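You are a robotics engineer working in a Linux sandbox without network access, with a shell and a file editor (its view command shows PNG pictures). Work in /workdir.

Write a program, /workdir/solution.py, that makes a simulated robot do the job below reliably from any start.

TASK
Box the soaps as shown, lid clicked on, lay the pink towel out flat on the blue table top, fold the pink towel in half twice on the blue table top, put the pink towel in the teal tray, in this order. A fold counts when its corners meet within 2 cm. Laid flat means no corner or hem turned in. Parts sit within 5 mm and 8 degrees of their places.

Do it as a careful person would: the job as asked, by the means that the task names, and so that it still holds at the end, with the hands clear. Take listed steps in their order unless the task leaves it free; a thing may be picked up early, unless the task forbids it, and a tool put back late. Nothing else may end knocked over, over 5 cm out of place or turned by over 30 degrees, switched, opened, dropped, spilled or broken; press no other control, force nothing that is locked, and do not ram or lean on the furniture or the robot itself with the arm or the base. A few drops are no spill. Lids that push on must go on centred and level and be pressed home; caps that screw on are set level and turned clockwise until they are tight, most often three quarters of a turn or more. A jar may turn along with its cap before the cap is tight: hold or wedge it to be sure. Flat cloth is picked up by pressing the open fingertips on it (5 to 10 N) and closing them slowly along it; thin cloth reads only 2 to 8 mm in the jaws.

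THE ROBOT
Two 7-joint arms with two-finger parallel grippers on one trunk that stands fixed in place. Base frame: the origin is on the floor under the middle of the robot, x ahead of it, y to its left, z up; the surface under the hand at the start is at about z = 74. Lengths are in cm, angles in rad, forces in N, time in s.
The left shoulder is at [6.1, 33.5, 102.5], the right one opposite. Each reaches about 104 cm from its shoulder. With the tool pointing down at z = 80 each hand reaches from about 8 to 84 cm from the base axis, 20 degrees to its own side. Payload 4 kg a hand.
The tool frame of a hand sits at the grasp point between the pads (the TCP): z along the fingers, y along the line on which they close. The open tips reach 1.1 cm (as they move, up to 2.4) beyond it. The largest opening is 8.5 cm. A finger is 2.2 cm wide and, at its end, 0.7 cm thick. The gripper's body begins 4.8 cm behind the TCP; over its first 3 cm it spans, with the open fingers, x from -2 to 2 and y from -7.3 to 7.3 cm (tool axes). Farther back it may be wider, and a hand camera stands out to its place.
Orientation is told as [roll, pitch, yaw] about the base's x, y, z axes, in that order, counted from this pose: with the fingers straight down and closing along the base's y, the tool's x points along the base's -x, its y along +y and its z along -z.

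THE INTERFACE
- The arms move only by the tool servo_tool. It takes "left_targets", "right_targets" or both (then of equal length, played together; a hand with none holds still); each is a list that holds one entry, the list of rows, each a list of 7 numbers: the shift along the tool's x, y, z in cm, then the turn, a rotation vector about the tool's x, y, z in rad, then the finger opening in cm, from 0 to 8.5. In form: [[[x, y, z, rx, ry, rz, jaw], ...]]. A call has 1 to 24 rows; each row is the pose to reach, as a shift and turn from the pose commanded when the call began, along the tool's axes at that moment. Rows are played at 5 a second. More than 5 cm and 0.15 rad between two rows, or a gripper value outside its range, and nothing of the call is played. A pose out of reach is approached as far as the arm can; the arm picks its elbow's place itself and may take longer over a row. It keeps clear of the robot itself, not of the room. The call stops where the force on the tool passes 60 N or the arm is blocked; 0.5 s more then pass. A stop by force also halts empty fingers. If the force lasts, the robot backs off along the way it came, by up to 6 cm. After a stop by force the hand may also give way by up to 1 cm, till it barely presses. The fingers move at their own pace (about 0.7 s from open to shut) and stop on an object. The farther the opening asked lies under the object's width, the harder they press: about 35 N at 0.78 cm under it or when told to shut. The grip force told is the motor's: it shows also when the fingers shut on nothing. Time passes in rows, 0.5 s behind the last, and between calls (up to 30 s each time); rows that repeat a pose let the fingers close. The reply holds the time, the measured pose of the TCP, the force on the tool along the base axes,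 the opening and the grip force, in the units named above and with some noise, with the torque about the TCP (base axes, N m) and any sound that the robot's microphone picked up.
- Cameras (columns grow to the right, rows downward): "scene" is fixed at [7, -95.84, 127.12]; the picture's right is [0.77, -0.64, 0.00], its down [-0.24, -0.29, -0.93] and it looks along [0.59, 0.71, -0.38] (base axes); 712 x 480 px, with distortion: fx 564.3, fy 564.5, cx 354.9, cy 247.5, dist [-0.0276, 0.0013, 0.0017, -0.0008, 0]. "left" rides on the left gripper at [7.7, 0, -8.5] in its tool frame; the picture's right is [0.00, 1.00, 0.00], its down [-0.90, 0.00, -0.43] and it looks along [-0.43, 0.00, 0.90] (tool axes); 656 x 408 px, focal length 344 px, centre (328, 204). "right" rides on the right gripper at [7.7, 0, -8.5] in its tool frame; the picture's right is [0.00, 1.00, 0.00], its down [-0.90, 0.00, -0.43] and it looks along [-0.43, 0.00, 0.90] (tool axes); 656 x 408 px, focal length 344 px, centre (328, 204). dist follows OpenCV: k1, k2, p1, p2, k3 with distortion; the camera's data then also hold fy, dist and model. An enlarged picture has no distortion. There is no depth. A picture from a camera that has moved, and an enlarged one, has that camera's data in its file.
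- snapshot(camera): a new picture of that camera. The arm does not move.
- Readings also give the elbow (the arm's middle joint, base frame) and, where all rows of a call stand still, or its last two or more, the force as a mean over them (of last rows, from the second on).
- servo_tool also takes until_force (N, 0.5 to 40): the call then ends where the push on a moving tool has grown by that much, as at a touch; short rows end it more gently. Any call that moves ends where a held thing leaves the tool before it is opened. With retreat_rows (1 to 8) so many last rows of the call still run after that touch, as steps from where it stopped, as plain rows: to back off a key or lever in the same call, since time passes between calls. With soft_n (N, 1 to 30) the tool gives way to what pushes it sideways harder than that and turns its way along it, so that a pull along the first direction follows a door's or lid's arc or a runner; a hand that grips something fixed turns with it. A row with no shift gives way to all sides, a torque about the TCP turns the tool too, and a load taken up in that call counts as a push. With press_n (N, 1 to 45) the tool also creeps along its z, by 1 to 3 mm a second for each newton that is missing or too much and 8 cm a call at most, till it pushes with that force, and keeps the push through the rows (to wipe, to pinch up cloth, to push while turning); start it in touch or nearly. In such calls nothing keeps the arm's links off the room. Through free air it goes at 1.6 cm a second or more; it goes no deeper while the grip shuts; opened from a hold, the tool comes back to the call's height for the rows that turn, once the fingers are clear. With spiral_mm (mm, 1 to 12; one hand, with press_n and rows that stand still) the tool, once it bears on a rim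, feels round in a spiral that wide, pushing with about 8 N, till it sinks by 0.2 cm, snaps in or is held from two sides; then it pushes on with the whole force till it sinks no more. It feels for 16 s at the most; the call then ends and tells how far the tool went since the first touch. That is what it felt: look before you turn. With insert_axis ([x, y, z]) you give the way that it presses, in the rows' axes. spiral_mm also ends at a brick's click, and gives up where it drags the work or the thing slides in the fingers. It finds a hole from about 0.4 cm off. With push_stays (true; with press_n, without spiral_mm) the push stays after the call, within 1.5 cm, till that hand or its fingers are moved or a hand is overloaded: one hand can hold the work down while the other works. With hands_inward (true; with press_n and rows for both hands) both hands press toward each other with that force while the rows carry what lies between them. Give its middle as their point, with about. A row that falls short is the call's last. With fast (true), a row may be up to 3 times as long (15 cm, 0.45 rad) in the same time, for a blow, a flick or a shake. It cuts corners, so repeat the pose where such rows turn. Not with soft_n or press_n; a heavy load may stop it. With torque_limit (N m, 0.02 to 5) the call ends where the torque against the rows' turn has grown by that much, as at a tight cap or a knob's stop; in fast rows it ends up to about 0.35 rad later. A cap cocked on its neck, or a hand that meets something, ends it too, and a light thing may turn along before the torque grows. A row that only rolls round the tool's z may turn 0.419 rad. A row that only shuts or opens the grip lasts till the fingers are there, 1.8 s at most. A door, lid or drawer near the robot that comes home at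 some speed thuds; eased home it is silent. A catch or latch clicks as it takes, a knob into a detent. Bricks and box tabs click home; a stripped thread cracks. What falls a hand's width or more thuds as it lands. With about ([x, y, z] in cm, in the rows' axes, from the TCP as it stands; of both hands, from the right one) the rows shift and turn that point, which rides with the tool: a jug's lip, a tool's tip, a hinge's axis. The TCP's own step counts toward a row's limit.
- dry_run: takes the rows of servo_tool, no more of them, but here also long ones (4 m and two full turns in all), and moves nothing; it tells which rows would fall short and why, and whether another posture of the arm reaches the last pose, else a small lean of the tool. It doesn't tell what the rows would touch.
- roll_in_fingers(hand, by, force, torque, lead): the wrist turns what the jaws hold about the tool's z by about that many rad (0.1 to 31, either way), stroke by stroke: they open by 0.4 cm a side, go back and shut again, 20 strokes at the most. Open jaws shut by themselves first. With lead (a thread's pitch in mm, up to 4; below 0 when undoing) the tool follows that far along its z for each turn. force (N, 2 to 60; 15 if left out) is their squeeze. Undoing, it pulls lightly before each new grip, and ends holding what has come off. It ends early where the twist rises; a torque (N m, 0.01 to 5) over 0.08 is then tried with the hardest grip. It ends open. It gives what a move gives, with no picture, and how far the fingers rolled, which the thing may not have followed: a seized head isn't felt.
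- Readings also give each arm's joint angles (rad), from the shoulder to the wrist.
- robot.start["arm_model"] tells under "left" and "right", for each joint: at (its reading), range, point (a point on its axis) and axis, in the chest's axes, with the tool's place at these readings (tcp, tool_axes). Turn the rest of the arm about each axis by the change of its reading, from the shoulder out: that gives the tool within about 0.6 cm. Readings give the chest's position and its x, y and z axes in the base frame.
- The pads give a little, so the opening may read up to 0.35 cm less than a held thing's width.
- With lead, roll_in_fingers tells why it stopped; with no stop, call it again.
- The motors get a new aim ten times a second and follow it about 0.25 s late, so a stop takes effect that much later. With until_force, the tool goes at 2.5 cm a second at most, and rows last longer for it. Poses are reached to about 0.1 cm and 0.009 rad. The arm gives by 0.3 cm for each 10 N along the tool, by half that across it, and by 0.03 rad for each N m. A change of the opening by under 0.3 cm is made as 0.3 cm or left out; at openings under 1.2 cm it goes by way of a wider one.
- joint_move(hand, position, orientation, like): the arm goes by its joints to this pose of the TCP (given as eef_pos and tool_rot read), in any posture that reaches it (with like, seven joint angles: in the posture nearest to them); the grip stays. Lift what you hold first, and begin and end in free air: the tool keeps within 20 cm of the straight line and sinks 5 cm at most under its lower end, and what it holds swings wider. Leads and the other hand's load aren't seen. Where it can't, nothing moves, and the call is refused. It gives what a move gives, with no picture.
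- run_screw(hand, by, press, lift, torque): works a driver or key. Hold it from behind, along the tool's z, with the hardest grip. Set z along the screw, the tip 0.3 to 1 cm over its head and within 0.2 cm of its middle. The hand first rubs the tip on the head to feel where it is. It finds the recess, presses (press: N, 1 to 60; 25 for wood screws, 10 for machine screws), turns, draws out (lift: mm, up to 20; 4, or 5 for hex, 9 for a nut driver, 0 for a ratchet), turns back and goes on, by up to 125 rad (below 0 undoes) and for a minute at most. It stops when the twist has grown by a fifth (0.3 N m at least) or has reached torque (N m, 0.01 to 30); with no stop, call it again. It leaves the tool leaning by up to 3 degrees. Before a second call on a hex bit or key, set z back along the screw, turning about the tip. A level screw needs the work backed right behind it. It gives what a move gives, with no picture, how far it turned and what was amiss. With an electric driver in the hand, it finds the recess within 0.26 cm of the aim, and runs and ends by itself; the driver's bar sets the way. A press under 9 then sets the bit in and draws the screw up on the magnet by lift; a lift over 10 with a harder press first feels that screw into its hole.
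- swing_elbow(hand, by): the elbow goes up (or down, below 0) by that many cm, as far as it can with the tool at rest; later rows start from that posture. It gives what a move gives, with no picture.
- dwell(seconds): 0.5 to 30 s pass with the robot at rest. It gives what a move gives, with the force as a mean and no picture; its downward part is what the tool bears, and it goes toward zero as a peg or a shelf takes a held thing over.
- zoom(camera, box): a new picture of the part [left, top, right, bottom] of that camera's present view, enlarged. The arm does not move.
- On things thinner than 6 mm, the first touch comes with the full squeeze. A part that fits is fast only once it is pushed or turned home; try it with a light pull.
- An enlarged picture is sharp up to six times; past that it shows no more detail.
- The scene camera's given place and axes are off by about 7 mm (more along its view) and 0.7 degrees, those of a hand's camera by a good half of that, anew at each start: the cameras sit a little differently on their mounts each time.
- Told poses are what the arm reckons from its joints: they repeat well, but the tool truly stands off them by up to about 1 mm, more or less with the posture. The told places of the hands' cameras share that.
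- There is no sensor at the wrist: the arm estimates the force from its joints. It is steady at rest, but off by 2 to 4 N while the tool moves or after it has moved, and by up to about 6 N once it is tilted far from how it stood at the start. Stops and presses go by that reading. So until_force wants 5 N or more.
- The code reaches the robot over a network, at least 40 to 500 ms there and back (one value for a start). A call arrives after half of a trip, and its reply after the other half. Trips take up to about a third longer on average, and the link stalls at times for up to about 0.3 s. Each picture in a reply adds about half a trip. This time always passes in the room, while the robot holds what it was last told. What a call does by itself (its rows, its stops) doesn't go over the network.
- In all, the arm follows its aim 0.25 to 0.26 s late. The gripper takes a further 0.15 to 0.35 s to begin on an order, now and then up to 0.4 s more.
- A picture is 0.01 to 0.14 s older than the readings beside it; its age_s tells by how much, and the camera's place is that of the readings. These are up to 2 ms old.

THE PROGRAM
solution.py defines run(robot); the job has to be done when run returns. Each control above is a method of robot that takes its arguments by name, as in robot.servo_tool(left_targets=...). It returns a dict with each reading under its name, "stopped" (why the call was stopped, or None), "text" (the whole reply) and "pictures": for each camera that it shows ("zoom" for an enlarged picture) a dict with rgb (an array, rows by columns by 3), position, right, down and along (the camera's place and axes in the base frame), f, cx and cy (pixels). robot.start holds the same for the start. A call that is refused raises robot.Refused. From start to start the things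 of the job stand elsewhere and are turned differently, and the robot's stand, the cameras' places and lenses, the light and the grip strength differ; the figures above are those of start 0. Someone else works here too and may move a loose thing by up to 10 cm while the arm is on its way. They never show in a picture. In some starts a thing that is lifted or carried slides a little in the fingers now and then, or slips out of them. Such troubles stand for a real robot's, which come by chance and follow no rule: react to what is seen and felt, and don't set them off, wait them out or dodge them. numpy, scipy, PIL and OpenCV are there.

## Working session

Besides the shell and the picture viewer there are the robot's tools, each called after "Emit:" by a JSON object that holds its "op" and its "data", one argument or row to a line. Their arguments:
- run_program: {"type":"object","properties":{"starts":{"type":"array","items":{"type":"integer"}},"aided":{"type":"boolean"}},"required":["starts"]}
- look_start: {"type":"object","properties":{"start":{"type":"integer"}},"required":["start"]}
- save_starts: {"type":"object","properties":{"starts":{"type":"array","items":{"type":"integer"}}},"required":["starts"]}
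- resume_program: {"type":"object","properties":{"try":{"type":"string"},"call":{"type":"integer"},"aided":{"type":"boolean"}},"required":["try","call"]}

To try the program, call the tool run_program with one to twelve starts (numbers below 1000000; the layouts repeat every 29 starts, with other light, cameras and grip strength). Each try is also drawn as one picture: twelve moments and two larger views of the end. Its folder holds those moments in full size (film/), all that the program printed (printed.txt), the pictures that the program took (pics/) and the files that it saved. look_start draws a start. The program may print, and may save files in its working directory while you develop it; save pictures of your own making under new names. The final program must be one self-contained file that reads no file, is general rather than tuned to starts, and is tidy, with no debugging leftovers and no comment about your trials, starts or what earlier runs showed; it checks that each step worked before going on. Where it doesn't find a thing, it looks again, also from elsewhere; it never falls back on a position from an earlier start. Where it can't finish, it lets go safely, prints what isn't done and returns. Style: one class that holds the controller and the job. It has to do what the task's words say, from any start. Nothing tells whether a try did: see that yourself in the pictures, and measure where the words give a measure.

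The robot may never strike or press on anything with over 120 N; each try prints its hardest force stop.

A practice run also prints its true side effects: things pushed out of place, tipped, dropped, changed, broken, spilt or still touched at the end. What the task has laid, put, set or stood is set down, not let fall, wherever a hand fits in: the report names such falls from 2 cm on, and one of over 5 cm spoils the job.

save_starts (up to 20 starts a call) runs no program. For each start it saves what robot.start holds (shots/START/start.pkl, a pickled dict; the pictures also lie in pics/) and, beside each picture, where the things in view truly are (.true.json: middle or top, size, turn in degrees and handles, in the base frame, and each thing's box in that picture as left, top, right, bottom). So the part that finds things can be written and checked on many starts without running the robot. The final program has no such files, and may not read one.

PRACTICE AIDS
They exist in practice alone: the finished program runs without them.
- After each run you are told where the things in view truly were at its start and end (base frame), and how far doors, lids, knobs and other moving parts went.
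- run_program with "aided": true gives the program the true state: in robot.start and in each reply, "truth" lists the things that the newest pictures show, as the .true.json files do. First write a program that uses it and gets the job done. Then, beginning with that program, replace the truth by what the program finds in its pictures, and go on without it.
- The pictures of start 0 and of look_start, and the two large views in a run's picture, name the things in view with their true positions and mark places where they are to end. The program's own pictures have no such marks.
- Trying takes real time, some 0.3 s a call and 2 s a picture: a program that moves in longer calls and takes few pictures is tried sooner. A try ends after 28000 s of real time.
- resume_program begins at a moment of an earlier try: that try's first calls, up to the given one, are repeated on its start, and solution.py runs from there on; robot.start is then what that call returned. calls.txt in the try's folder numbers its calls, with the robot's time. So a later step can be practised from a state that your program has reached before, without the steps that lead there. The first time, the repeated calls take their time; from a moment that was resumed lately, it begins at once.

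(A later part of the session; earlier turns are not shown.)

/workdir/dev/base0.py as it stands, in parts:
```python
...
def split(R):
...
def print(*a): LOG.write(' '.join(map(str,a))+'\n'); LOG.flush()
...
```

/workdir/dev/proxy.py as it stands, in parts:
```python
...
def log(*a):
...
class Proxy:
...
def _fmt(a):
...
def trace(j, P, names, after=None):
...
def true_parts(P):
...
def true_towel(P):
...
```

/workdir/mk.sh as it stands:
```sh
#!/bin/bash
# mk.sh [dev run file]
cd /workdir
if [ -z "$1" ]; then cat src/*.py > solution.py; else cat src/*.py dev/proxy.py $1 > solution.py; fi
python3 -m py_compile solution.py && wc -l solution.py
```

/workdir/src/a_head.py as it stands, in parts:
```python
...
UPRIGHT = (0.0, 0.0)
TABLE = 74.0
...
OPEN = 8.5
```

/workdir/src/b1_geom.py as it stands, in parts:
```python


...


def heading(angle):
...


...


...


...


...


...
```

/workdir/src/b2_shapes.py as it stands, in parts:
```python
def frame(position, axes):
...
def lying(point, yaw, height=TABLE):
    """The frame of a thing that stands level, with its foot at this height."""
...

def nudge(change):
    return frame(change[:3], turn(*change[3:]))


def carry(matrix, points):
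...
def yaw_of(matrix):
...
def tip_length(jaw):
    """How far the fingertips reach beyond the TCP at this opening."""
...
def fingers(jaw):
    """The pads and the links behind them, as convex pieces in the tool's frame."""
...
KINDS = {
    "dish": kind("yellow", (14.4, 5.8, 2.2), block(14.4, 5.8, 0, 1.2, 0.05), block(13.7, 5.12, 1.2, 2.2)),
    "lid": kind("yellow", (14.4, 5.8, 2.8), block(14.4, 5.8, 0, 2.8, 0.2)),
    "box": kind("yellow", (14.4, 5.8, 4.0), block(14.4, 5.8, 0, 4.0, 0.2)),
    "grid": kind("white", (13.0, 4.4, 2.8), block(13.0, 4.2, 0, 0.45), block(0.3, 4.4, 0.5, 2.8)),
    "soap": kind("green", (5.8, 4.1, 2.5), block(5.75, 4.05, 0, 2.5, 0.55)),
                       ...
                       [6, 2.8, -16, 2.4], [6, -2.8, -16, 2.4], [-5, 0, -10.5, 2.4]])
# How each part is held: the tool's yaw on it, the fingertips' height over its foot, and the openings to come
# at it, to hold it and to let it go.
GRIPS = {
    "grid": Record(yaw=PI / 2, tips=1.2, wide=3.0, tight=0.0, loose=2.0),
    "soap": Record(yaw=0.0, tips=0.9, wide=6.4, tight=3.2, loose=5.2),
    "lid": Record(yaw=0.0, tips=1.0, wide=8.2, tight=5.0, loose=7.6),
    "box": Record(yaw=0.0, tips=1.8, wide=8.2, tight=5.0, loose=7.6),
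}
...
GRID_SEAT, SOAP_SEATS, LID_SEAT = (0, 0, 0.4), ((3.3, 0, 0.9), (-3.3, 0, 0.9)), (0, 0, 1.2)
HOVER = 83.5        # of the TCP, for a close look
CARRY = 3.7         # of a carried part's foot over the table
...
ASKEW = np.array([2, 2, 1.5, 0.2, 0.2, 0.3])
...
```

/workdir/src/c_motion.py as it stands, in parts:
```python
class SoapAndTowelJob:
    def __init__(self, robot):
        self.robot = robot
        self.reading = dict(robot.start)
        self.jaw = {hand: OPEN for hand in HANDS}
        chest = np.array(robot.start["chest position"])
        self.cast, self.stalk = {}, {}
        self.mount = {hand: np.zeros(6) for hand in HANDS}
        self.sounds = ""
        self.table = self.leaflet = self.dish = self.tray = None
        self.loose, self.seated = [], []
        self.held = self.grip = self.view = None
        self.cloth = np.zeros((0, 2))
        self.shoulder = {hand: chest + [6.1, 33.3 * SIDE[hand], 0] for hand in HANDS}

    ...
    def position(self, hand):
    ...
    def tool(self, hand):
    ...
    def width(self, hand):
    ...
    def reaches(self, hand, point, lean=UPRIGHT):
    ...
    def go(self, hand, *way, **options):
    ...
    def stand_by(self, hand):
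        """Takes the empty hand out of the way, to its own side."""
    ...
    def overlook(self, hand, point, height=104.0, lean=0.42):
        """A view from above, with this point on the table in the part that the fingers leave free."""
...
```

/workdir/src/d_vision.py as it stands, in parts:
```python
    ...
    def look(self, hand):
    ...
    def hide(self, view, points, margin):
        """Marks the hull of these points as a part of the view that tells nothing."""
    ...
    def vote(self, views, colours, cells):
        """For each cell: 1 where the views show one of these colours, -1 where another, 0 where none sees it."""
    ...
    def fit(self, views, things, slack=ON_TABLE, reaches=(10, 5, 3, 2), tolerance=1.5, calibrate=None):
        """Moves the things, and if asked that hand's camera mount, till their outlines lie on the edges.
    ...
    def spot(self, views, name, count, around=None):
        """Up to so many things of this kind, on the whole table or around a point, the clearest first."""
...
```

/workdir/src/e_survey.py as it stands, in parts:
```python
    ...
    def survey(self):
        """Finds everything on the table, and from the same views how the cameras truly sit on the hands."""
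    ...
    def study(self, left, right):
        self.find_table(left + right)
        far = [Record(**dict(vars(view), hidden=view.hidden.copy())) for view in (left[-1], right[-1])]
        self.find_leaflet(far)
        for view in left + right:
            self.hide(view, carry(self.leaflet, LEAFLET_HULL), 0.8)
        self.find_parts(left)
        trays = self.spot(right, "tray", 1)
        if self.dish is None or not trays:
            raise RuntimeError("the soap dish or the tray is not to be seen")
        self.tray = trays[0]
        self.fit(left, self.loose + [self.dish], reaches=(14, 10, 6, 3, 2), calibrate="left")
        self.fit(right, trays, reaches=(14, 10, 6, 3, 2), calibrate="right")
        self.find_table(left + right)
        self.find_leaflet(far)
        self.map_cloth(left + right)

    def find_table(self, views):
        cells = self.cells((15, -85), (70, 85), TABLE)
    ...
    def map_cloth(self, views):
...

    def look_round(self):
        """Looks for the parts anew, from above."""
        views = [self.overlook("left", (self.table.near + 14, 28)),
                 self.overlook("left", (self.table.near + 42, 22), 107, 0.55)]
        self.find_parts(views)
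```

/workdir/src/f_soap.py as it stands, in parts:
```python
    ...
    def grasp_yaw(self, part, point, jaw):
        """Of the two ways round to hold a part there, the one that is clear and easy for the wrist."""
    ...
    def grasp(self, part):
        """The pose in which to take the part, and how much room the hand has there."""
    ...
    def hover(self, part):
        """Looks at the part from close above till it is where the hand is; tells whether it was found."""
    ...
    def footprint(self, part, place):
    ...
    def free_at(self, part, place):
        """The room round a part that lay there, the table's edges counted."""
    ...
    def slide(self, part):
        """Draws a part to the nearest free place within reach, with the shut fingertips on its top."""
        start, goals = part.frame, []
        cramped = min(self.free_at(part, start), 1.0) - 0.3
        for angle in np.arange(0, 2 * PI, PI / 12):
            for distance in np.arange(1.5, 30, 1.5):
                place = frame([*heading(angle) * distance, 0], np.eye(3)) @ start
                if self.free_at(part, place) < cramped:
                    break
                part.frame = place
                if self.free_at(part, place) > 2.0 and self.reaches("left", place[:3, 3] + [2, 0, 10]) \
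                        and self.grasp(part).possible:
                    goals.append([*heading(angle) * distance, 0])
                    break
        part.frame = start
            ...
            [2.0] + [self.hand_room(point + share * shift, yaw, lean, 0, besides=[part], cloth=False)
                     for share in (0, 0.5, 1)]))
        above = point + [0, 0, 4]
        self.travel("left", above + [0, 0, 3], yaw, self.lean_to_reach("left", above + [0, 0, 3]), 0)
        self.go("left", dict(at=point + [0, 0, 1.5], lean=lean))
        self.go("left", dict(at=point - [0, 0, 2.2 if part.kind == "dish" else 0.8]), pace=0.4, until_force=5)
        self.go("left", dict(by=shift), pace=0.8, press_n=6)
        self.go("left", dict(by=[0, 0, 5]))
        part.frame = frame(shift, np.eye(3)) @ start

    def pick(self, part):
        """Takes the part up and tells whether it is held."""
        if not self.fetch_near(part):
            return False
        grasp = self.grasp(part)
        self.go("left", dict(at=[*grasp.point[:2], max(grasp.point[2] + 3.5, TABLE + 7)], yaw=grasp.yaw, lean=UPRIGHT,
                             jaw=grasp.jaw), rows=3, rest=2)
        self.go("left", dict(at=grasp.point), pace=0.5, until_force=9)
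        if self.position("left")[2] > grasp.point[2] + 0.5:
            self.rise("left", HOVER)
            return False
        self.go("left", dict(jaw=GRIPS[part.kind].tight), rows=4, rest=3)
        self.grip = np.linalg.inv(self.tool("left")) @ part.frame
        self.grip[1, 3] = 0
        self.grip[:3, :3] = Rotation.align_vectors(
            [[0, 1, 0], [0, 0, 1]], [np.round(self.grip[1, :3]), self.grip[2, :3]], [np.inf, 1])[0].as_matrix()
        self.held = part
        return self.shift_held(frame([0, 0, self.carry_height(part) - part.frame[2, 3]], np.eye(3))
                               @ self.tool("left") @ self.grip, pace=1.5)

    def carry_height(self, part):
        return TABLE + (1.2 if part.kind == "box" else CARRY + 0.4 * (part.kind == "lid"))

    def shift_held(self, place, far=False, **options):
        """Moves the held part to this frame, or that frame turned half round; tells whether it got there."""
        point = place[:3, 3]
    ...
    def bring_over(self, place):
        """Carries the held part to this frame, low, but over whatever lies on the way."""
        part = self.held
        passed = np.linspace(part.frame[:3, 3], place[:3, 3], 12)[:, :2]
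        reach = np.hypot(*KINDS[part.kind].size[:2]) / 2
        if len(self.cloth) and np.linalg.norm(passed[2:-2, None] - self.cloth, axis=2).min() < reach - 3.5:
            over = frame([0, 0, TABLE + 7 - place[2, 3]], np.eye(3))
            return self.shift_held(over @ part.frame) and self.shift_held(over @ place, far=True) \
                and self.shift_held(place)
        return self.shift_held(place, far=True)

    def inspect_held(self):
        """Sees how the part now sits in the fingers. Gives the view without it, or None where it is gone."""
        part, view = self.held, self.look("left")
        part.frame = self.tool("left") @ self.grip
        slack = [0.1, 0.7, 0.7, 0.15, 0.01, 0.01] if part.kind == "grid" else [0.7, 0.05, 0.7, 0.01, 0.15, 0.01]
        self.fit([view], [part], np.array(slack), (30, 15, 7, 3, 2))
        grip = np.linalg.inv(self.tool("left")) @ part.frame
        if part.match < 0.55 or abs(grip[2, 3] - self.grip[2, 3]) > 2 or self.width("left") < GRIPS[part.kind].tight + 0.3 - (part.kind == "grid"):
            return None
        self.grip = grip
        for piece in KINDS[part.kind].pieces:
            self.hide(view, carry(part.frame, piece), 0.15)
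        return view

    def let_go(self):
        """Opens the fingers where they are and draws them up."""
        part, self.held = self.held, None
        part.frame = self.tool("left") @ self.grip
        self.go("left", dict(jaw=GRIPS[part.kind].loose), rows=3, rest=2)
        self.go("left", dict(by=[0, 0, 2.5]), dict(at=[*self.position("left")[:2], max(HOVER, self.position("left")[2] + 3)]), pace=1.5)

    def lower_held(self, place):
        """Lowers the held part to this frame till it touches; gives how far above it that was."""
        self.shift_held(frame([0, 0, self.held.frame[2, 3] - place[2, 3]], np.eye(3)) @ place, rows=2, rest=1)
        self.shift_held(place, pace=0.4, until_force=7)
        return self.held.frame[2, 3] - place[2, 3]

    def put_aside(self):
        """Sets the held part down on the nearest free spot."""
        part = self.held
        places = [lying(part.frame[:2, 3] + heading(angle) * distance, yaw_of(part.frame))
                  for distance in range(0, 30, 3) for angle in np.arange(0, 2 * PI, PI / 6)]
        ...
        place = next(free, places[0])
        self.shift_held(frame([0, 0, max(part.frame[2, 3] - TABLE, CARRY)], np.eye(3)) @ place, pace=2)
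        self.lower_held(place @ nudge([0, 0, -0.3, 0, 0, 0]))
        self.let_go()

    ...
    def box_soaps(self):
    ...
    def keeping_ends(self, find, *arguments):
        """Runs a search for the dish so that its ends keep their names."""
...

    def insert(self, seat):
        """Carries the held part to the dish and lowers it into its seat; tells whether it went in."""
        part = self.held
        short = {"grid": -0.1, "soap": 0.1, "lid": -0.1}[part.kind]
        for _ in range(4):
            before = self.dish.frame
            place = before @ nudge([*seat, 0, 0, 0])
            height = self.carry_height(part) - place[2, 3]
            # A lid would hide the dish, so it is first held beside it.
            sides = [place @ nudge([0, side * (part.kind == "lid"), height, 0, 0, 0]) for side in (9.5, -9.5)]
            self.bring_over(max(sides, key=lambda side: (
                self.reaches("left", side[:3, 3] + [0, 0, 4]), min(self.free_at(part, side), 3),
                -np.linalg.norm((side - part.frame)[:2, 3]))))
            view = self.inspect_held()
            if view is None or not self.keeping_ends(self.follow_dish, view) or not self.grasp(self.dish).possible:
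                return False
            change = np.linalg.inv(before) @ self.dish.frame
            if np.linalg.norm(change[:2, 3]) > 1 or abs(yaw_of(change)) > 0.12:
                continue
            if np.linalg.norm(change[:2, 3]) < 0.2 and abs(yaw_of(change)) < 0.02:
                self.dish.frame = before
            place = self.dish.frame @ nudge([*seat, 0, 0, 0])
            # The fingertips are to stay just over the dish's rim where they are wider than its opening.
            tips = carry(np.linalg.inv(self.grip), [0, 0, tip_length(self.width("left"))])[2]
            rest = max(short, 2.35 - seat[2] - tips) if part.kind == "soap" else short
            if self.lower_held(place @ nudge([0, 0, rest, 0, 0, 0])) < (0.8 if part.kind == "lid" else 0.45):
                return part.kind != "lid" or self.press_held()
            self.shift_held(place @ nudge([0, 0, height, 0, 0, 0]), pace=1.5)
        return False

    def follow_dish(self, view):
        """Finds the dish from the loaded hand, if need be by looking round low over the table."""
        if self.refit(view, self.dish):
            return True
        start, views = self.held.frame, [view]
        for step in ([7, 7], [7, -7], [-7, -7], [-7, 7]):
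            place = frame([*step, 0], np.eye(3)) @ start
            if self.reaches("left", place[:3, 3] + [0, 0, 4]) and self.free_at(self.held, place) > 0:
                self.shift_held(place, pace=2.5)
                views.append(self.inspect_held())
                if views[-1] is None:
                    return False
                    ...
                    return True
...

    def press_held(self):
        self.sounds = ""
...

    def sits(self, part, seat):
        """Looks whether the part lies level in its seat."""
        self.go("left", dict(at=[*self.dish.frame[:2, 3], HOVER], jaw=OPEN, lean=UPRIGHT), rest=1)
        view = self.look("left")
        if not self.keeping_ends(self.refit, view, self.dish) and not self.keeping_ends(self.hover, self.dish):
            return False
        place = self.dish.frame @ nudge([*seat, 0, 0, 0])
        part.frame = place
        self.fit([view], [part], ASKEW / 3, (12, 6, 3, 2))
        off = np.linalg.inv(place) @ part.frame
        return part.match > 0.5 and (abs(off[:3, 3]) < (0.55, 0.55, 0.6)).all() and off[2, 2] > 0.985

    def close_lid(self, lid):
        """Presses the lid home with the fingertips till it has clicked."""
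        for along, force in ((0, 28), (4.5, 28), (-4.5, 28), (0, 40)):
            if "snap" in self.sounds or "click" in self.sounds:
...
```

View /workdir/tmp/m.png

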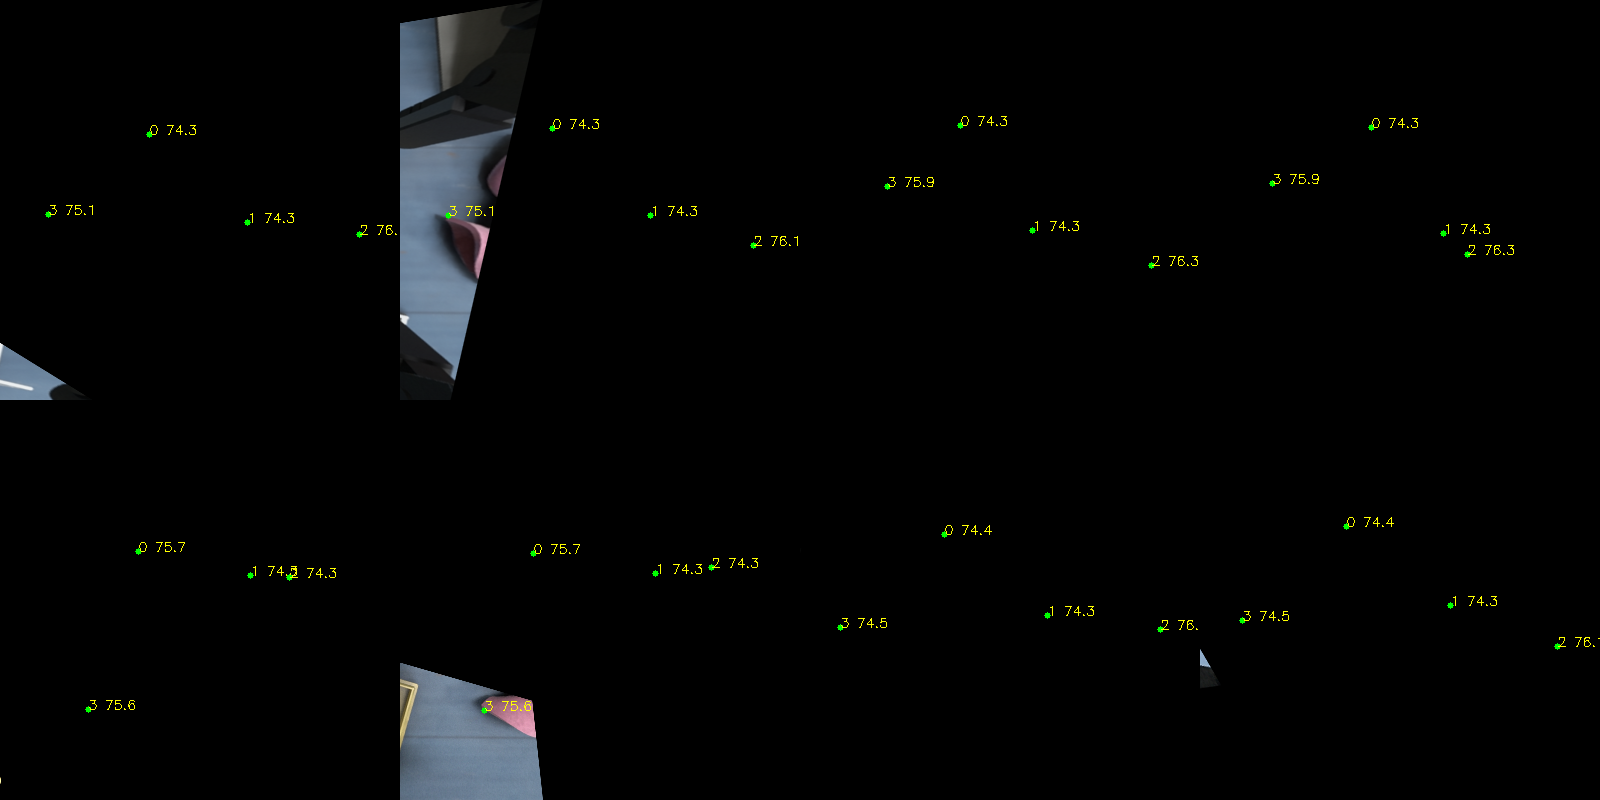

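```bash
cd /workdir; python3 - <<'EOF'
p='src/f_soap.py'; s=open(p).read()
a=s.index("        self.held = part\n        return self.shift_held(frame([0, 0, self.carry_height")
b=s.index("    def carry_height")
s=s[:a]+'''        self.held = part
        self.grip_seen = self.see_held(self.grip)[0]
        if not self.holds_part():
            return False
        if np.linalg.norm((self.grip_seen - self.grip)[:3, 3]) > 0.45:
            self.grip = self.grip_seen
        return self.shift_held(raised(self.tool("left") @ self.grip, self.carry_height(part)), pace=1.5)

'''+s[b:]
a=s.index("    def inspect_held"); b=s.index("    def let_go")
s=s[:a]+'''    def see_held(self, grip):
        """The held part's frame in the tool's, as a new view has it, and that view."""
        part, view = self.held, self.look("left")
        part.frame = self.tool("left") @ grip
        slack = [0.1, 0.7, 0.7, 0.15, 0.01, 0.01] if part.kind == "grid" else [0.7, 0.05, 0.7, 0.01, 0.15, 0.01]
        self.fit([view], [part], np.array(slack), (30, 15, 7, 3, 2))
        return np.linalg.inv(self.tool("left")) @ part.frame, view

    def holds_part(self):
        return self.held.match > 0.5 and abs(self.width("left") - GRIPS[self.held.kind].width) < 0.25

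    def inspect_held(self):
        """Follows how the part has slid in the fingers. Gives a view without it, or None where it is gone."""
        part, (seen, view) = self.held, self.see_held(self.grip_seen)
        slip = np.linalg.inv(self.grip_seen) @ seen
        if not self.holds_part() or np.linalg.norm(slip[:3, 3]) > 2.5:
            return None
        if Rotation.from_matrix(slip[:3, :3]).magnitude() < 0.07:
            slip[:3, :3] = np.eye(3)
        if np.linalg.norm(slip[:3, 3]) < 0.17:
            slip[:3, 3] = 0
        self.grip, self.grip_seen = self.grip @ slip, self.grip_seen @ slip
        for piece in KINDS[part.kind].pieces:
            self.hide(view, carry(part.frame, piece), 0.15)
        part.frame = self.tool("left") @ self.grip
        return view

'''+s[b:]
s=s.replace("self.shift_held(frame([0, 0, self.held.frame[2, 3] - place[2, 3]], np.eye(3)) @ place, rows=2, rest=1)","self.shift_held(raised(place, self.held.frame[2, 3]), pace=2, rows=2, rest=1)")
s=s.replace("self.shift_held(frame([0, 0, max(part.frame[2, 3] - TABLE, CARRY)], np.eye(3)) @ place, pace=2)","self.shift_held(raised(place, max(part.frame[2, 3], TABLE + CARRY)), pace=2)")
s=s.replace('''            over = frame([0, 0, TABLE + 7 - place[2, 3]], np.eye(3))
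            return self.shift_held(over @ part.frame) and self.shift_held(over @ place, far=True) \\
                and self.shift_held(place)''','''            return (self.shift_held(raised(part.frame, TABLE + 7)) and self.shift_held(raised(place, TABLE + 7), far=True)
                    and self.shift_held(place))''')
s=s.replace("frame([*heading(angle) * distance, 0], np.eye(3)) @ start","shifted(start, heading(angle) * distance)")
s=s.replace("frame(shift, np.eye(3)) @ start","shifted(start, shift)").replace("frame([*step, 0], np.eye(3)) @ start","shifted(start, step)")
a=s.index("    def insert(self"); b=s.index("    def follow_dish")
s=s[:a]+'''    def insert(self, seat):
        """Carries the held part to the dish and lowers it into its seat; tells whether it went in."""
        part = self.held
        for _ in range(4):
            before = self.dish.frame
            self.bring_over(self.lookout(before @ nudge([*seat, 0, 0, 0])))
            view = self.inspect_held()
            if view is None or not self.keeping_ends(self.follow_dish, view) or not self.grasp(self.dish).possible:
                return False
            change = np.linalg.inv(before) @ self.dish.frame
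            if np.linalg.norm(change[:2, 3]) > 1 or abs(yaw_of(change)) > 0.12:
                continue
            if np.linalg.norm(change[:2, 3]) < 0.3 and abs(yaw_of(change)) < 0.025:
                self.dish.frame = before @ lying(change[:2, 3] / 2, yaw_of(change) / 2, 0)
            if self.seat_held(self.dish.frame @ nudge([*seat, 0, 0, 0])):
                return True
            self.shift_held(raised(part.frame, self.carry_height(part)), pace=1.5)
        return False

    def lookout(self, place):
        """Where to hold the part, near this seat, so that it does not hide the dish."""
        part, place = self.held, raised(place, self.carry_height(self.held))
        if part.kind == "grid":
            yaw = self.grasp_yaw(Record(kind="grid", frame=place), place[:3, 3] + [0, 0, 3], 0)
            return shifted(place, -6 * heading(yaw))
        sides = [place @ nudge([0, side * (part.kind == "lid"), 0, 0, 0, 0]) for side in (9.5, -9.5)]
        return max(sides, key=lambda side: (self.reaches("left", side[:3, 3] + [0, 0, 4]), min(self.free_at(part, side), 3),
                                            -np.linalg.norm((side - part.frame)[:2, 3])))

    def seat_held(self, place):
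        """Lowers the held part into this seat, feeling round where it meets the rim; tells whether it is in."""
        if self.held.kind == "soap":
            # The fingertips stay over the rim, which is narrower than they stand.
            tips = carry(np.linalg.inv(self.grip), [0, 0, tip_length(self.width("left"))])[2]
            return self.lower_held(raised(place, max(place[2, 3] + 0.1, TABLE + 2.35 - tips))) < 0.45
        gap = self.lower_held(raised(place, place[2, 3] - 0.1))
        self.sounds = ""
        if 0.7 < gap < 2.5:
            self.go("left", {}, rows=2, press_n=8, spiral_mm=5)
            gap = (self.tool("left") @ self.grip - place)[2, 3]
            self.held.frame = self.tool("left") @ self.grip
        if gap < 0.7 and self.held.kind == "lid":
            self.go("left", {}, rows=8, press_n=20)
        return gap < 0.7

'''+s[b:]
a=s.index("    def press_held"); b=s.index("    def close_lid")
s=s[:a]+'''    def sits(self, part, seat):
        """Looks whether the part lies level in its seat."""
        self.go("left", dict(at=[*self.dish.frame[:2, 3], HOVER], jaw=OPEN, lean=UPRIGHT), rest=1)
        self.view = self.look("left")
        if not self.keeping_ends(self.refit, self.view, self.dish) and not self.keeping_ends(self.hover, self.dish):
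            return False
        place = part.frame = self.dish.frame @ nudge([*seat, 0, 0, 0])
        if part.kind == "grid":
            ridge = np.array([[[0, y, 2.75] for y in np.linspace(-1.8, 1.8, 12)]])
            return max(self.vote([self.view], ["white"], carry(place, ridge + [x, 0, 0])).mean() for x in (-0.2, 0, 0.2)) > 0.4
        self.fit([self.view], [part], ASKEW / 3, (12, 6, 3, 2))
        off = np.linalg.inv(place) @ part.frame
        return part.match > 0.5 and (abs(off[:3, 3]) < (0.55, 0.55, 0.6)).all() and off[2, 2] > 0.985

'''+s[b:]
s+='''
    def park_box(self):
        """Takes the shut box by its lid to the side of the towel's place; the dish must come along."""
        box, edge = self.dish, self.lane + TOWEL[0] / 2
        place = lying((self.table.near + 17, min(self.table.left - 6, edge + 13)), 0)
        for _ in range(4):
            if self.footprint(box, box.frame)[:, 1].min() > min(edge + 8, place[1, 3] - 4.5):
                return
            if self.pick(box):
                self.bring_over(raised(place, self.carry_height(box)))
                if self.inspect_held():
                    self.lower_held(raised(place, TABLE - 0.3))
            if self.held is not None:
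                self.let_go()
            if not self.hover(box):
                self.dish = box = next(iter(self.spot(self.views_round(), "box", 1)), box)
        raise RuntimeError("the box is in the towel's way")
'''
open(p,'w').write(s)
p='src/b1_geom.py'; s=open(p).read()
s=s.replace('''def nudge(change):''','''def shifted(matrix, step):
    return frame([step[0], step[1], 0], np.eye(3)) @ matrix


def raised(matrix, height):
    return frame([*matrix[:2, 3], height], matrix[:3, :3])


def nudge(change):''')
open(p,'w').write(s)
p='src/b2_shapes.py'; s=open(p).read()
s=s.replace("wide=3.0, tight=0.0,","width=0.3, wide=3.0, tight=0.0,").replace("wide=6.4,","width=4.05, wide=6.4,").replace("wide=8.2,","width=5.75, wide=8.2,")
s=s.replace("the fingertips' height over its foot, and the openings to come\n# at it,","the fingertips' height over its foot, its width there, and the\n# openings to come at it,")
s=s.replace("HOVER = 83.5 ","TOWEL = (37.5, 29.2)\nHOVER = 83.5 ")
open(p,'w').write(s)
p='src/c_motion.py'; s=open(p).read()
s=s.replace("self.held = self.grip = self.view = None","self.held = self.grip = self.grip_seen = self.view = self.lane = None")
open(p,'w').write(s)
p='src/e_survey.py'; s=open(p).read()
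a=s.index("    def look_round")
s=s[:a]+'''    def views_round(self):
        return [self.overlook("left", (self.table.near + 14, 28)), self.overlook("left", (self.table.near + 42, 22), 107, 0.55)]

    def look_round(self):
        """Looks for the parts anew, from above."""
        self.keeping_ends(self.find_parts, self.views_round())
'''
s=s.replace('''        self.map_cloth(left + right)
''','''        self.map_cloth(left + right)
        self.lane = max(-2.0, self.footprint(self.tray, self.tray.frame)[:, 1].max() + 7 + TOWEL[0] / 2)
''')
open(p,'w').write(s)
EOF
cat > dev/run_soap.py <<'EOF'
def dump(j,P,name):
    _pk.dump({k:v for k,v in vars(j).items() if k not in('robot','view')},open(name+'.pkl','wb')); log('DUMP',name,'call',P.n)
def run(robot):
    import traceback
    t0=_time.time(); P=Proxy(robot); j=SoapAndTowelJob(P)
    def after(n):
        if n in('sits','close_lid','park_box','seat_held'): return '\n      TRUE '+true_parts(P)
        if n in('inspect_held','pick') and j.held: return _fmt(j.held)+' grip %s seen %s w %s'%(np.round(j.grip[:3,3],2),np.round(j.grip_seen[:3,3],2),j.width('left'))
        if n in('settle_posture',): return np.round(j.reading['left_joint angles'],1).tolist()+np.round(j.reading['right_joint angles'],1).tolist()
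        if n in('lower_held',): return 'z %.2f F %s'%(j.position('left')[2],j.reading['left_force'])
    trace(j,P,'settle_posture survey install pick slide refit insert inspect_held lower_held seat_held sits close_lid look_round put_aside park_box'.split(),after)
    try:
        j.survey(); log(j.mount['left'],j.loose and _fmt(j.loose),j.lane,_fmt(j.table),j.leaflet[:2,3],yaw_of(j.leaflet)); j.stand_by('right'); j.box_soaps(); j.park_box()
        dump(j,P,'boxed')
        c=j.cloth.mean(0)
        j.overlook('left',c,100); log(true_towel(P)); j.overlook('left',c,92,0.75)
    except Exception: log(traceback.format_exc()); print(traceback.format_exc()[-200:])
    log('END',P.t,_time.time()-t0)
EOF
./mk.sh dev/run_soap.py
```

```text
1054 solution.py
```

Emit:
{"op": "run_program", "data": {
  "starts": [1,2,3,4],
  "aided": true
}}

```text
start 1: the program ran to its end; ended at 59 s after 24 calls; force stops 0; side effects: sb grid is still touched; picture: runs/021_start1/film.png
truly, at the start (base frame, cm): soap dish middle [56.1, 25.8, 75.1], turned -96.0 degrees; drain grid middle [42.1, 26.0, 75.4], turned -92.0 degrees; green soap middle [53.3, 43.9, 75.2], turned 16.0 degrees; green soap middle [38.7, 14.7, 75.2], turned -88.0 degrees; soap dish lid middle [82.7, 34.6, 75.4], turned -15.0 degrees; pink towel middle [54.7, -5.5, 76.1], its own corners [[64.4, -7.6, 74.3], [53.4, -15.1, 74.3], [51.0, -19.2, 76.3], [58.3, 4.1, 75.9]], 31% lying open; blue table top top [69.2, -3.0, 74.0], turned -90.0 degrees; towel tray top [56.4, -33.2, 74.4], turned -73.0 degrees; teal tray middle [56.4, -33.2, 75.7], turned -73.0 degrees; leaflet middle [80.6, 6.2, 87.3], turned -96.0 degrees
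truly, at the end (base frame, cm): soap dish middle [56.1, 25.8, 75.1], turned -96.0 degrees; drain grid middle [42.1, 25.9, 75.4], turned -92.0 degrees; green soap middle [53.3, 43.9, 75.2], turned 16.0 degrees; green soap middle [38.7, 14.7, 75.2], turned -88.0 degrees; soap dish lid middle [82.7, 34.6, 75.4], turned -15.0 degrees; pink towel middle [54.7, -5.5, 76.1], its own corners [[64.4, -7.6, 74.3], [53.4, -15.1, 74.3], [51.0, -19.2, 76.3], [58.3, 4.1, 75.9]], 31% lying open; towel tray top [56.4, -33.2, 74.4], turned -73.0 degrees; teal tray middle [56.4, -33.2, 75.7], turned -73.0 degrees; leaflet middle [80.6, 6.2, 87.3], turned -96.0 degrees
n.py", line 763, in pick
    return self.shift_held(raised(self.tool("left") @ self.grip, self.carry_height(part)), pace=1.5)
                           ^^^^^^
NameError: name 'raised' is not defined

start 2: the program ran to its end; ended at 95 s after 40 calls; force stops 0; side effects: sb grid is still touched; picture: runs/021_start2/film.png
truly, at the start (base frame, cm): soap dish middle [45.6, 23.1, 75.1], turned 164.0 degrees; drain grid middle [48.5, 53.4, 75.4], turned 160.0 degrees; green soap middle [42.5, 37.0, 75.2], turned 148.0 degrees; green soap middle [72.8, 21.1, 75.2], turned -159.0 degrees; soap dish lid middle [64.9, 33.4, 75.4], turned 123.0 degrees; pink towel middle [56.8, 1.5, 76.0], its own corners [[64.8, 7.8, 75.7], [63.7, -6.0, 74.3], [64.3, -11.9, 74.3], [49.7, 12.5, 75.6]], 33% lying open; blue table top top [64.2, 2.0, 74.0], turned -90.0 degrees; towel tray top [51.9, -36.7, 74.4], turned -105.0 degrees; leaflet middle [81.7, -10.1, 87.3], turned -83.0 degrees; teal tray middle [51.9, -36.7, 75.7], turned -105.0 degrees
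truly, at the end (base frame, cm): soap dish middle [45.6, 23.1, 75.1], turned 164.0 degrees; drain grid middle [38.9, 54.8, 75.4], turned 157.0 degrees; green soap middle [42.5, 37.0, 75.2], turned 148.0 degrees; green soap middle [72.8, 21.1, 75.2], turned -159.0 degrees; soap dish lid middle [64.9, 33.4, 75.4], turned 123.0 degrees; pink towel middle [56.8, 1.5, 76.0], its own corners [[64.8, 7.8, 75.7], [63.7, -6.0, 74.3], [64.3, -11.9, 74.3], [49.7, 12.5, 75.6]], 33% lying open; towel tray top [51.9, -36.7, 74.4], turned -105.0 degrees; teal tray middle [51.9, -36.7, 75.7], turned -105.0 degrees
n.py", line 763, in pick
    return self.shift_held(raised(self.tool("left") @ self.grip, self.carry_height(part)), pace=1.5)
                           ^^^^^^
NameError: name 'raised' is not defined

start 3: the program ran to its end; ended at 58 s after 24 calls; force stops 0; side effects: sb grid is still touched; picture: runs/021_start3/film.png
truly, at the start (base frame, cm): soap dish middle [58.4, 34.0, 75.1], turned -172.0 degrees; drain grid middle [43.0, 15.1, 75.4], turned -10.0 degrees; green soap middle [39.2, 32.8, 75.2], turned 73.0 degrees; green soap middle [57.3, 7.3, 75.2], turned 68.0 degrees; soap dish lid middle [62.9, 20.8, 75.4], turned -5.0 degrees; pink towel middle [50.4, -8.6, 76.0], its own corners [[60.0, -7.3, 74.4], [51.7, -18.3, 74.3], [49.3, -22.9, 76.1], [50.3, 3.7, 74.5]], 29% lying open; blue table top top [69.2, -8.0, 74.0], turned -90.0 degrees; towel tray top [58.1, -39.5, 74.4], turned -99.0 degrees; teal tray middle [58.1, -39.5, 75.7], turned -99.0 degrees
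truly, at the end (base frame, cm): soap dish middle [58.4, 34.0, 75.1], turned -172.0 degrees; drain grid middle [43.0, 15.1, 75.4], turned -10.0 degrees; green soap middle [39.2, 32.8, 75.2], turned 73.0 degrees; green soap middle [57.3, 7.3, 75.2], turned 68.0 degrees; soap dish lid middle [62.9, 20.8, 75.4], turned -5.0 degrees; pink towel middle [50.4, -8.6, 76.0], its own corners [[60.0, -7.3, 74.4], [51.7, -18.3, 74.3], [49.3, -22.9, 76.1], [50.3, 3.7, 74.5]], 29% lying open; blue table top top [69.2, -8.0, 74.0], turned -90.0 degrees; towel tray top [58.1, -39.5, 74.4], turned -99.0 degrees; teal tray middle [58.1, -39.5, 75.7], turned -99.0 degrees
n.py", line 763, in pick
    return self.shift_held(raised(self.tool("left") @ self.grip, self.carry_height(part)), pace=1.5)
                           ^^^^^^
NameError: name 'raised' is not defined

start 4: the program ran to its end; ended at 58 s after 24 calls; force stops 0; side effects: sb grid is still touched; picture: runs/021_start4/film.png
truly, at the start (base frame, cm): soap dish middle [58.4, 38.5, 75.1], turned 85.0 degrees; drain grid middle [48.0, 31.6, 75.4], turned -75.0 degrees; green soap middle [50.4, 18.1, 75.2], turned 6.0 degrees; green soap middle [42.3, 6.9, 75.2], turned -55.0 degrees; soap dish lid middle [78.7, 24.5, 75.4], turned -73.0 degrees; pink towel middle [49.7, -5.9, 76.0], its own corners [[57.9, 0.1, 74.5], [56.3, -13.7, 74.3], [58.8, -17.5, 74.8], [40.4, 3.7, 75.0]], 32% lying open; blue table top top [69.2, -3.0, 74.0], turned -90.0 degrees; towel tray top [53.1, -41.2, 74.4], turned -63.0 degrees; leaflet middle [84.2, -10.6, 87.3], turned -82.0 degrees; teal tray middle [53.1, -41.2, 75.7], turned -63.0 degrees
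truly, at the end (base frame, cm): soap dish middle [58.4, 38.5, 75.1], turned 85.0 degrees; drain grid middle [48.0, 31.5, 75.4], turned -74.0 degrees; green soap middle [50.4, 18.1, 75.2], turned 6.0 degrees; green soap middle [42.3, 6.9, 75.2], turned -55.0 degrees; soap dish lid middle [78.7, 24.5, 75.4], turned -73.0 degrees; pink towel middle [49.7, -5.9, 76.0], its own corners [[57.9, 0.1, 74.5], [56.3, -13.7, 74.3], [58.8, -17.5, 74.8], [40.4, 3.7, 75.0]], 32% lying open; towel tray top [53.1, -41.2, 74.4], turned -63.0 degrees; teal tray middle [53.1, -41.2, 75.7], turned -63.0 degrees
n.py", line 763, in pick
    return self.shift_held(raised(self.tool("left") @ self.grip, self.carry_height(part)), pace=1.5)
                           ^^^^^^
NameError: name 'raised' is not defined
```

```bash
cd /workdir; python3 - <<'EOF'
p='src/b2_shapes.py'; s=open(p).read()
s=s.replace('''def nudge(change):''','''def shifted(matrix, step):
    return frame([step[0], step[1], 0], np.eye(3)) @ matrix


def raised(matrix, height):
    return frame([*matrix[:2, 3], height], matrix[:3, :3])


def nudge(change):''')
open(p,'w').write(s)
EOF
cat > dev/lint.py <<'EOF'
import ast,builtins,sys,symtable,re
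src=open('/workdir/solution.py').read(); top=symtable.symtable(src,'s','exec')
G={s.get_name() for s in top.get_symbols() if s.is_assigned() or s.is_imported() or s.is_namespace()}|set(dir(builtins))
def walk(t):
    for s in t.get_symbols():
        if s.is_global() and s.is_referenced() and s.get_name() not in G: print('UNDEFINED',s.get_name(),'in',t.get_name())
    for c in t.get_children(): walk(c)
walk(top)
T=ast.parse(src); C=[n for n in T.body if isinstance(n,ast.ClassDef) and n.name=='SoapAndTowelJob'][0]
M={n.name for n in C.body if isinstance(n,ast.FunctionDef)}
A=[n for n in ast.walk(C) if isinstance(n,ast.Attribute) and isinstance(n.value,ast.Name) and n.value.id=='self']
S={n.attr for n in A if isinstance(n.ctx,ast.Store)}; U={n.attr for n in A if isinstance(n.ctx,ast.Load)}
for a in U-M-S: print('NO ATTR',a)
if len(sys.argv)>1:
    for a in (M|S)-U-{'__init__'}: print('unused',a)
    for g in G-set(dir(builtins)):
        if len(re.findall(r'\b%s\b'%g,src))<2: print('unused',g)
EOF
sed -i 's/python3 -m py_compile solution.py/python3 dev\/lint.py/' mk.sh; ./mk.sh dev/run_soap.py; cut -c1-200 runs/021_start2/log.txt | head -20
```

```text
1062 solution.py
 #1 8s settle_posture left [44,26.00,104] -> None [0.2, 0.2, -0.0, 1.7, 0.0, 1.3, -0.2, 0.3, 0.4, -0.4, 1.3, 0.1, 1.5, 2.5]
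 #2 17s settle_posture right [44,-26.00,104] -> None [0.2, 0.2, -0.0, 1.7, 0.0, 1.3, -0.2, 0.2, 0.2, 0.0, 1.6, -0.0, 1.3, -0.2]
#15 38s survey  -> None 
[0.67, 0.1, 0.54, -0.0, 0.0, -0.01] [grid(48.55,53.46,74.00 y160.0 t0 m0.95 v0.44),soap(42.50,37.02,74.00 y147.8 t0 m0.98 v0.83),soap(72.78,21.05,74.00 y21.0 t0 m1.00 v0.74),lid(64.93,33.39,74.00 y122
 #18 50s refit view dish(45.56,23.06,74.00 y164.3 t0 m0.99 v1.00) -> True 
  #20 55s refit view grid(48.53,53.31,74.00 y159.9 t0 m0.97 v1.00) -> True 
 #24 62s pick grid(48.34,52.80,74.77 y159.6 t40 m0.29 v0.66) -> False grid(48.34,52.80,74.77 y159.6 t40 m0.29 v0.66) grip [0.04 0.   3.63] seen [-0.51 -0.03  2.86] w 0.0
 #25 62s inspect_held  -> None grid(48.35,52.84,74.98 y158.7 t40 m0.29 v0.65) grip [0.04 0.   3.63] seen [-0.51 -0.03  2.86] w 0.0
 #32 75s look_round  -> None 
 #34 82s refit view dish(45.57,23.01,74.00 y164.3 t0 m1.00 v1.00) -> True 
  #36 86s refit view grid(38.77,54.69,74.00 y157.3 t0 m0.96 v1.00) -> True 
Traceback (most recent call last):
  File "solution.py", line 1049, in run
    j.survey(); log(j.mount['left'],j.loose and _fmt(j.loose),j.lane,_fmt(j.table),j.leaflet[:2,3],yaw_of(j.leaflet)); j.stand_by('right'); j.box_soaps(); j.park_box()
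                                                                                                                                            ~~~~~~~~~~~^^
  File "solution.py", line 848, in box_soaps
    self.install(name, seat)
    ~~~~~~~~~~~~^^^^^^^^^^^^
  File "solution.py", line 1024, in g
    try: r = f(*a, **k)
```

Emit:
{"op": "run_program", "data": {
  "starts": [1,2,3,4],
  "aided": true
}}

```text
start 1: the program ran to its end; ended at 388 s after 212 calls; force stops 0; side effects: none; picture: runs/022_start1/film.png
truly, at the start (base frame, cm): soap dish middle [56.1, 25.8, 75.1], turned -96.0 degrees; drain grid middle [42.1, 26.0, 75.4], turned -92.0 degrees; green soap middle [53.3, 43.9, 75.2], turned 16.0 degrees; green soap middle [38.7, 14.7, 75.2], turned -88.0 degrees; soap dish lid middle [82.7, 34.6, 75.4], turned -15.0 degrees; pink towel middle [54.7, -5.5, 76.1], its own corners [[64.4, -7.6, 74.3], [53.4, -15.1, 74.3], [51.0, -19.2, 76.3], [58.3, 4.1, 75.9]], 31% lying open; blue table top top [69.2, -3.0, 74.0], turned -90.0 degrees; towel tray top [56.4, -33.2, 74.4], turned -73.0 degrees; teal tray middle [56.4, -33.2, 75.7], turned -73.0 degrees; leaflet middle [80.6, 6.2, 87.3], turned -96.0 degrees
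truly, at the end (base frame, cm): soap dish middle [56.3, 25.4, 75.1], turned -95.0 degrees; drain grid middle [56.3, 25.4, 75.8], turned -95.0 degrees; green soap middle [66.7, 21.8, 75.2], turned -95.0 degrees; green soap middle [38.7, 14.7, 75.2], turned -88.0 degrees; soap dish lid middle [82.7, 34.6, 75.4], turned -15.0 degrees; pink towel middle [54.7, -5.5, 76.1], its own corners [[64.4, -7.6, 74.3], [53.4, -15.1, 74.3], [51.0, -19.2, 76.3], [58.3, 4.1, 75.9]], 31% lying open; blue table top top [69.2, -3.0, 74.0], turned -90.0 degrees; towel tray top [56.4, -33.2, 74.4], turned -73.0 degrees; teal tray middle [56.4, -33.2, 75.7], turned -73.0 degrees; leaflet middle [80.6, 6.2, 87.3], turned -96.0 degrees
try: r = f(*a, **k)
             ~^^^^^^^^^
  File "solution.py", line 875, in install
    raise RuntimeError(f"the {name} does not sit in its place")
RuntimeError: the soap does not sit in its place

start 2: the program ran to its end; ended at 349 s after 182 calls; force stops 0; side effects: none; picture: runs/022_start2/film.png
truly, at the start (base frame, cm): soap dish middle [45.6, 23.1, 75.1], turned 164.0 degrees; drain grid middle [48.5, 53.4, 75.4], turned 160.0 degrees; green soap middle [42.5, 37.0, 75.2], turned 148.0 degrees; green soap middle [72.8, 21.1, 75.2], turned -159.0 degrees; soap dish lid middle [64.9, 33.4, 75.4], turned 123.0 degrees; pink towel middle [56.8, 1.5, 76.0], its own corners [[64.8, 7.8, 75.7], [63.7, -6.0, 74.3], [64.3, -11.9, 74.3], [49.7, 12.5, 75.6]], 33% lying open; blue table top top [64.2, 2.0, 74.0], turned -90.0 degrees; towel tray top [51.9, -36.7, 74.4], turned -105.0 degrees; leaflet middle [81.7, -10.1, 87.3], turned -83.0 degrees; teal tray middle [51.9, -36.7, 75.7], turned -105.0 degrees
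truly, at the end (base frame, cm): soap dish middle [45.3, 23.2, 75.1], turned 164.0 degrees; drain grid middle [45.2, 23.3, 75.8], turned 164.0 degrees; green soap middle [49.2, 31.1, 75.2], turned 165.0 degrees; green soap middle [72.8, 21.1, 75.2], turned -159.0 degrees; soap dish lid middle [64.9, 33.4, 75.4], turned 123.0 degrees; pink towel middle [56.8, 1.5, 76.0], its own corners [[64.8, 7.8, 75.7], [63.7, -6.0, 74.3], [64.3, -11.9, 74.3], [49.7, 12.5, 75.6]], 33% lying open; blue table top top [64.2, 2.0, 74.0], turned -90.0 degrees; towel tray top [51.9, -36.7, 74.4], turned -105.0 degrees; teal tray middle [51.9, -36.7, 75.7], turned -105.0 degrees
try: r = f(*a, **k)
             ~^^^^^^^^^
  File "solution.py", line 875, in install
    raise RuntimeError(f"the {name} does not sit in its place")
RuntimeError: the soap does not sit in its place

start 3: the program ran to its end; ended at 352 s after 219 calls; force stops 0; side effects: none; picture: runs/022_start3/film.png
truly, at the start (base frame, cm): soap dish middle [58.4, 34.0, 75.1], turned -172.0 degrees; drain grid middle [43.0, 15.1, 75.4], turned -10.0 degrees; green soap middle [39.2, 32.8, 75.2], turned 73.0 degrees; green soap middle [57.3, 7.3, 75.2], turned 68.0 degrees; soap dish lid middle [62.9, 20.8, 75.4], turned -5.0 degrees; pink towel middle [50.4, -8.6, 76.0], its own corners [[60.0, -7.3, 74.4], [51.7, -18.3, 74.3], [49.3, -22.9, 76.1], [50.3, 3.7, 74.5]], 29% lying open; blue table top top [69.2, -8.0, 74.0], turned -90.0 degrees; towel tray top [58.1, -39.5, 74.4], turned -99.0 degrees; teal tray middle [58.1, -39.5, 75.7], turned -99.0 degrees
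truly, at the end (base frame, cm): soap dish middle [58.5, 34.0, 75.1], turned -171.0 degrees; drain grid middle [58.5, 34.1, 75.8], turned 9.0 degrees; green soap middle [61.6, 34.4, 76.1], turned 8.0 degrees; green soap middle [55.2, 33.4, 76.1], turned -171.0 degrees; soap dish lid middle [59.8, 24.6, 75.4], turned 9.0 degrees; pink towel middle [50.4, -8.6, 76.0], its own corners [[60.0, -7.3, 74.4], [51.7, -18.3, 74.3], [49.3, -22.9, 76.1], [50.3, 3.7, 74.5]], 29% lying open; blue table top top [69.2, -8.0, 74.0], turned -90.0 degrees; towel tray top [58.1, -39.5, 74.4], turned -99.0 degrees; teal tray middle [58.1, -39.5, 75.7], turned -99.0 degrees
 try: r = f(*a, **k)
             ~^^^^^^^^^
  File "solution.py", line 875, in install
    raise RuntimeError(f"the {name} does not sit in its place")
RuntimeError: the lid does not sit in its place

start 4: the program ran to its end; ended at 308 s after 175 calls; force stops 0; side effects: none; picture: runs/022_start4/film.png
truly, at the start (base frame, cm): soap dish middle [58.4, 38.5, 75.1], turned 85.0 degrees; drain grid middle [48.0, 31.6, 75.4], turned -75.0 degrees; green soap middle [50.4, 18.1, 75.2], turned 6.0 degrees; green soap middle [42.3, 6.9, 75.2], turned -55.0 degrees; soap dish lid middle [78.7, 24.5, 75.4], turned -73.0 degrees; pink towel middle [49.7, -5.9, 76.0], its own corners [[57.9, 0.1, 74.5], [56.3, -13.7, 74.3], [58.8, -17.5, 74.8], [40.4, 3.7, 75.0]], 32% lying open; blue table top top [69.2, -3.0, 74.0], turned -90.0 degrees; towel tray top [53.1, -41.2, 74.4], turned -63.0 degrees; leaflet middle [84.2, -10.6, 87.3], turned -82.0 degrees; teal tray middle [53.1, -41.2, 75.7], turned -63.0 degrees
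truly, at the end (base frame, cm): soap dish middle [54.8, 38.7, 75.1], turned 92.0 degrees; drain grid middle [54.7, 38.7, 75.8], turned -88.0 degrees; green soap middle [54.7, 41.9, 76.1], turned -88.0 degrees; green soap middle [54.9, 35.5, 76.1], turned 92.0 degrees; soap dish lid middle [54.8, 38.7, 76.6], turned 92.0 degrees; pink towel middle [49.7, -5.9, 76.0], its own corners [[57.9, 0.1, 74.5], [56.3, -13.7, 74.3], [58.8, -17.5, 74.8], [40.4, 3.7, 75.0]], 32% lying open; towel tray top [53.1, -41.2, 74.4], turned -63.0 degrees; teal tray middle [53.1, -41.2, 75.7], turned -63.0 degrees
; log('DUMP',name,'call',P.n)
    ~~~~~~~~^^^^^^^^^^^^^^^^^^^^^^^^^^^^^^^^^^^^^^^^^^^^^^^^^^^^^^^^^^^^^^^^^^^^^^^^^^^^^^^^^^^^^
AttributeError: Can't get local object 'trace.<locals>.wrap.<locals>.g'
```

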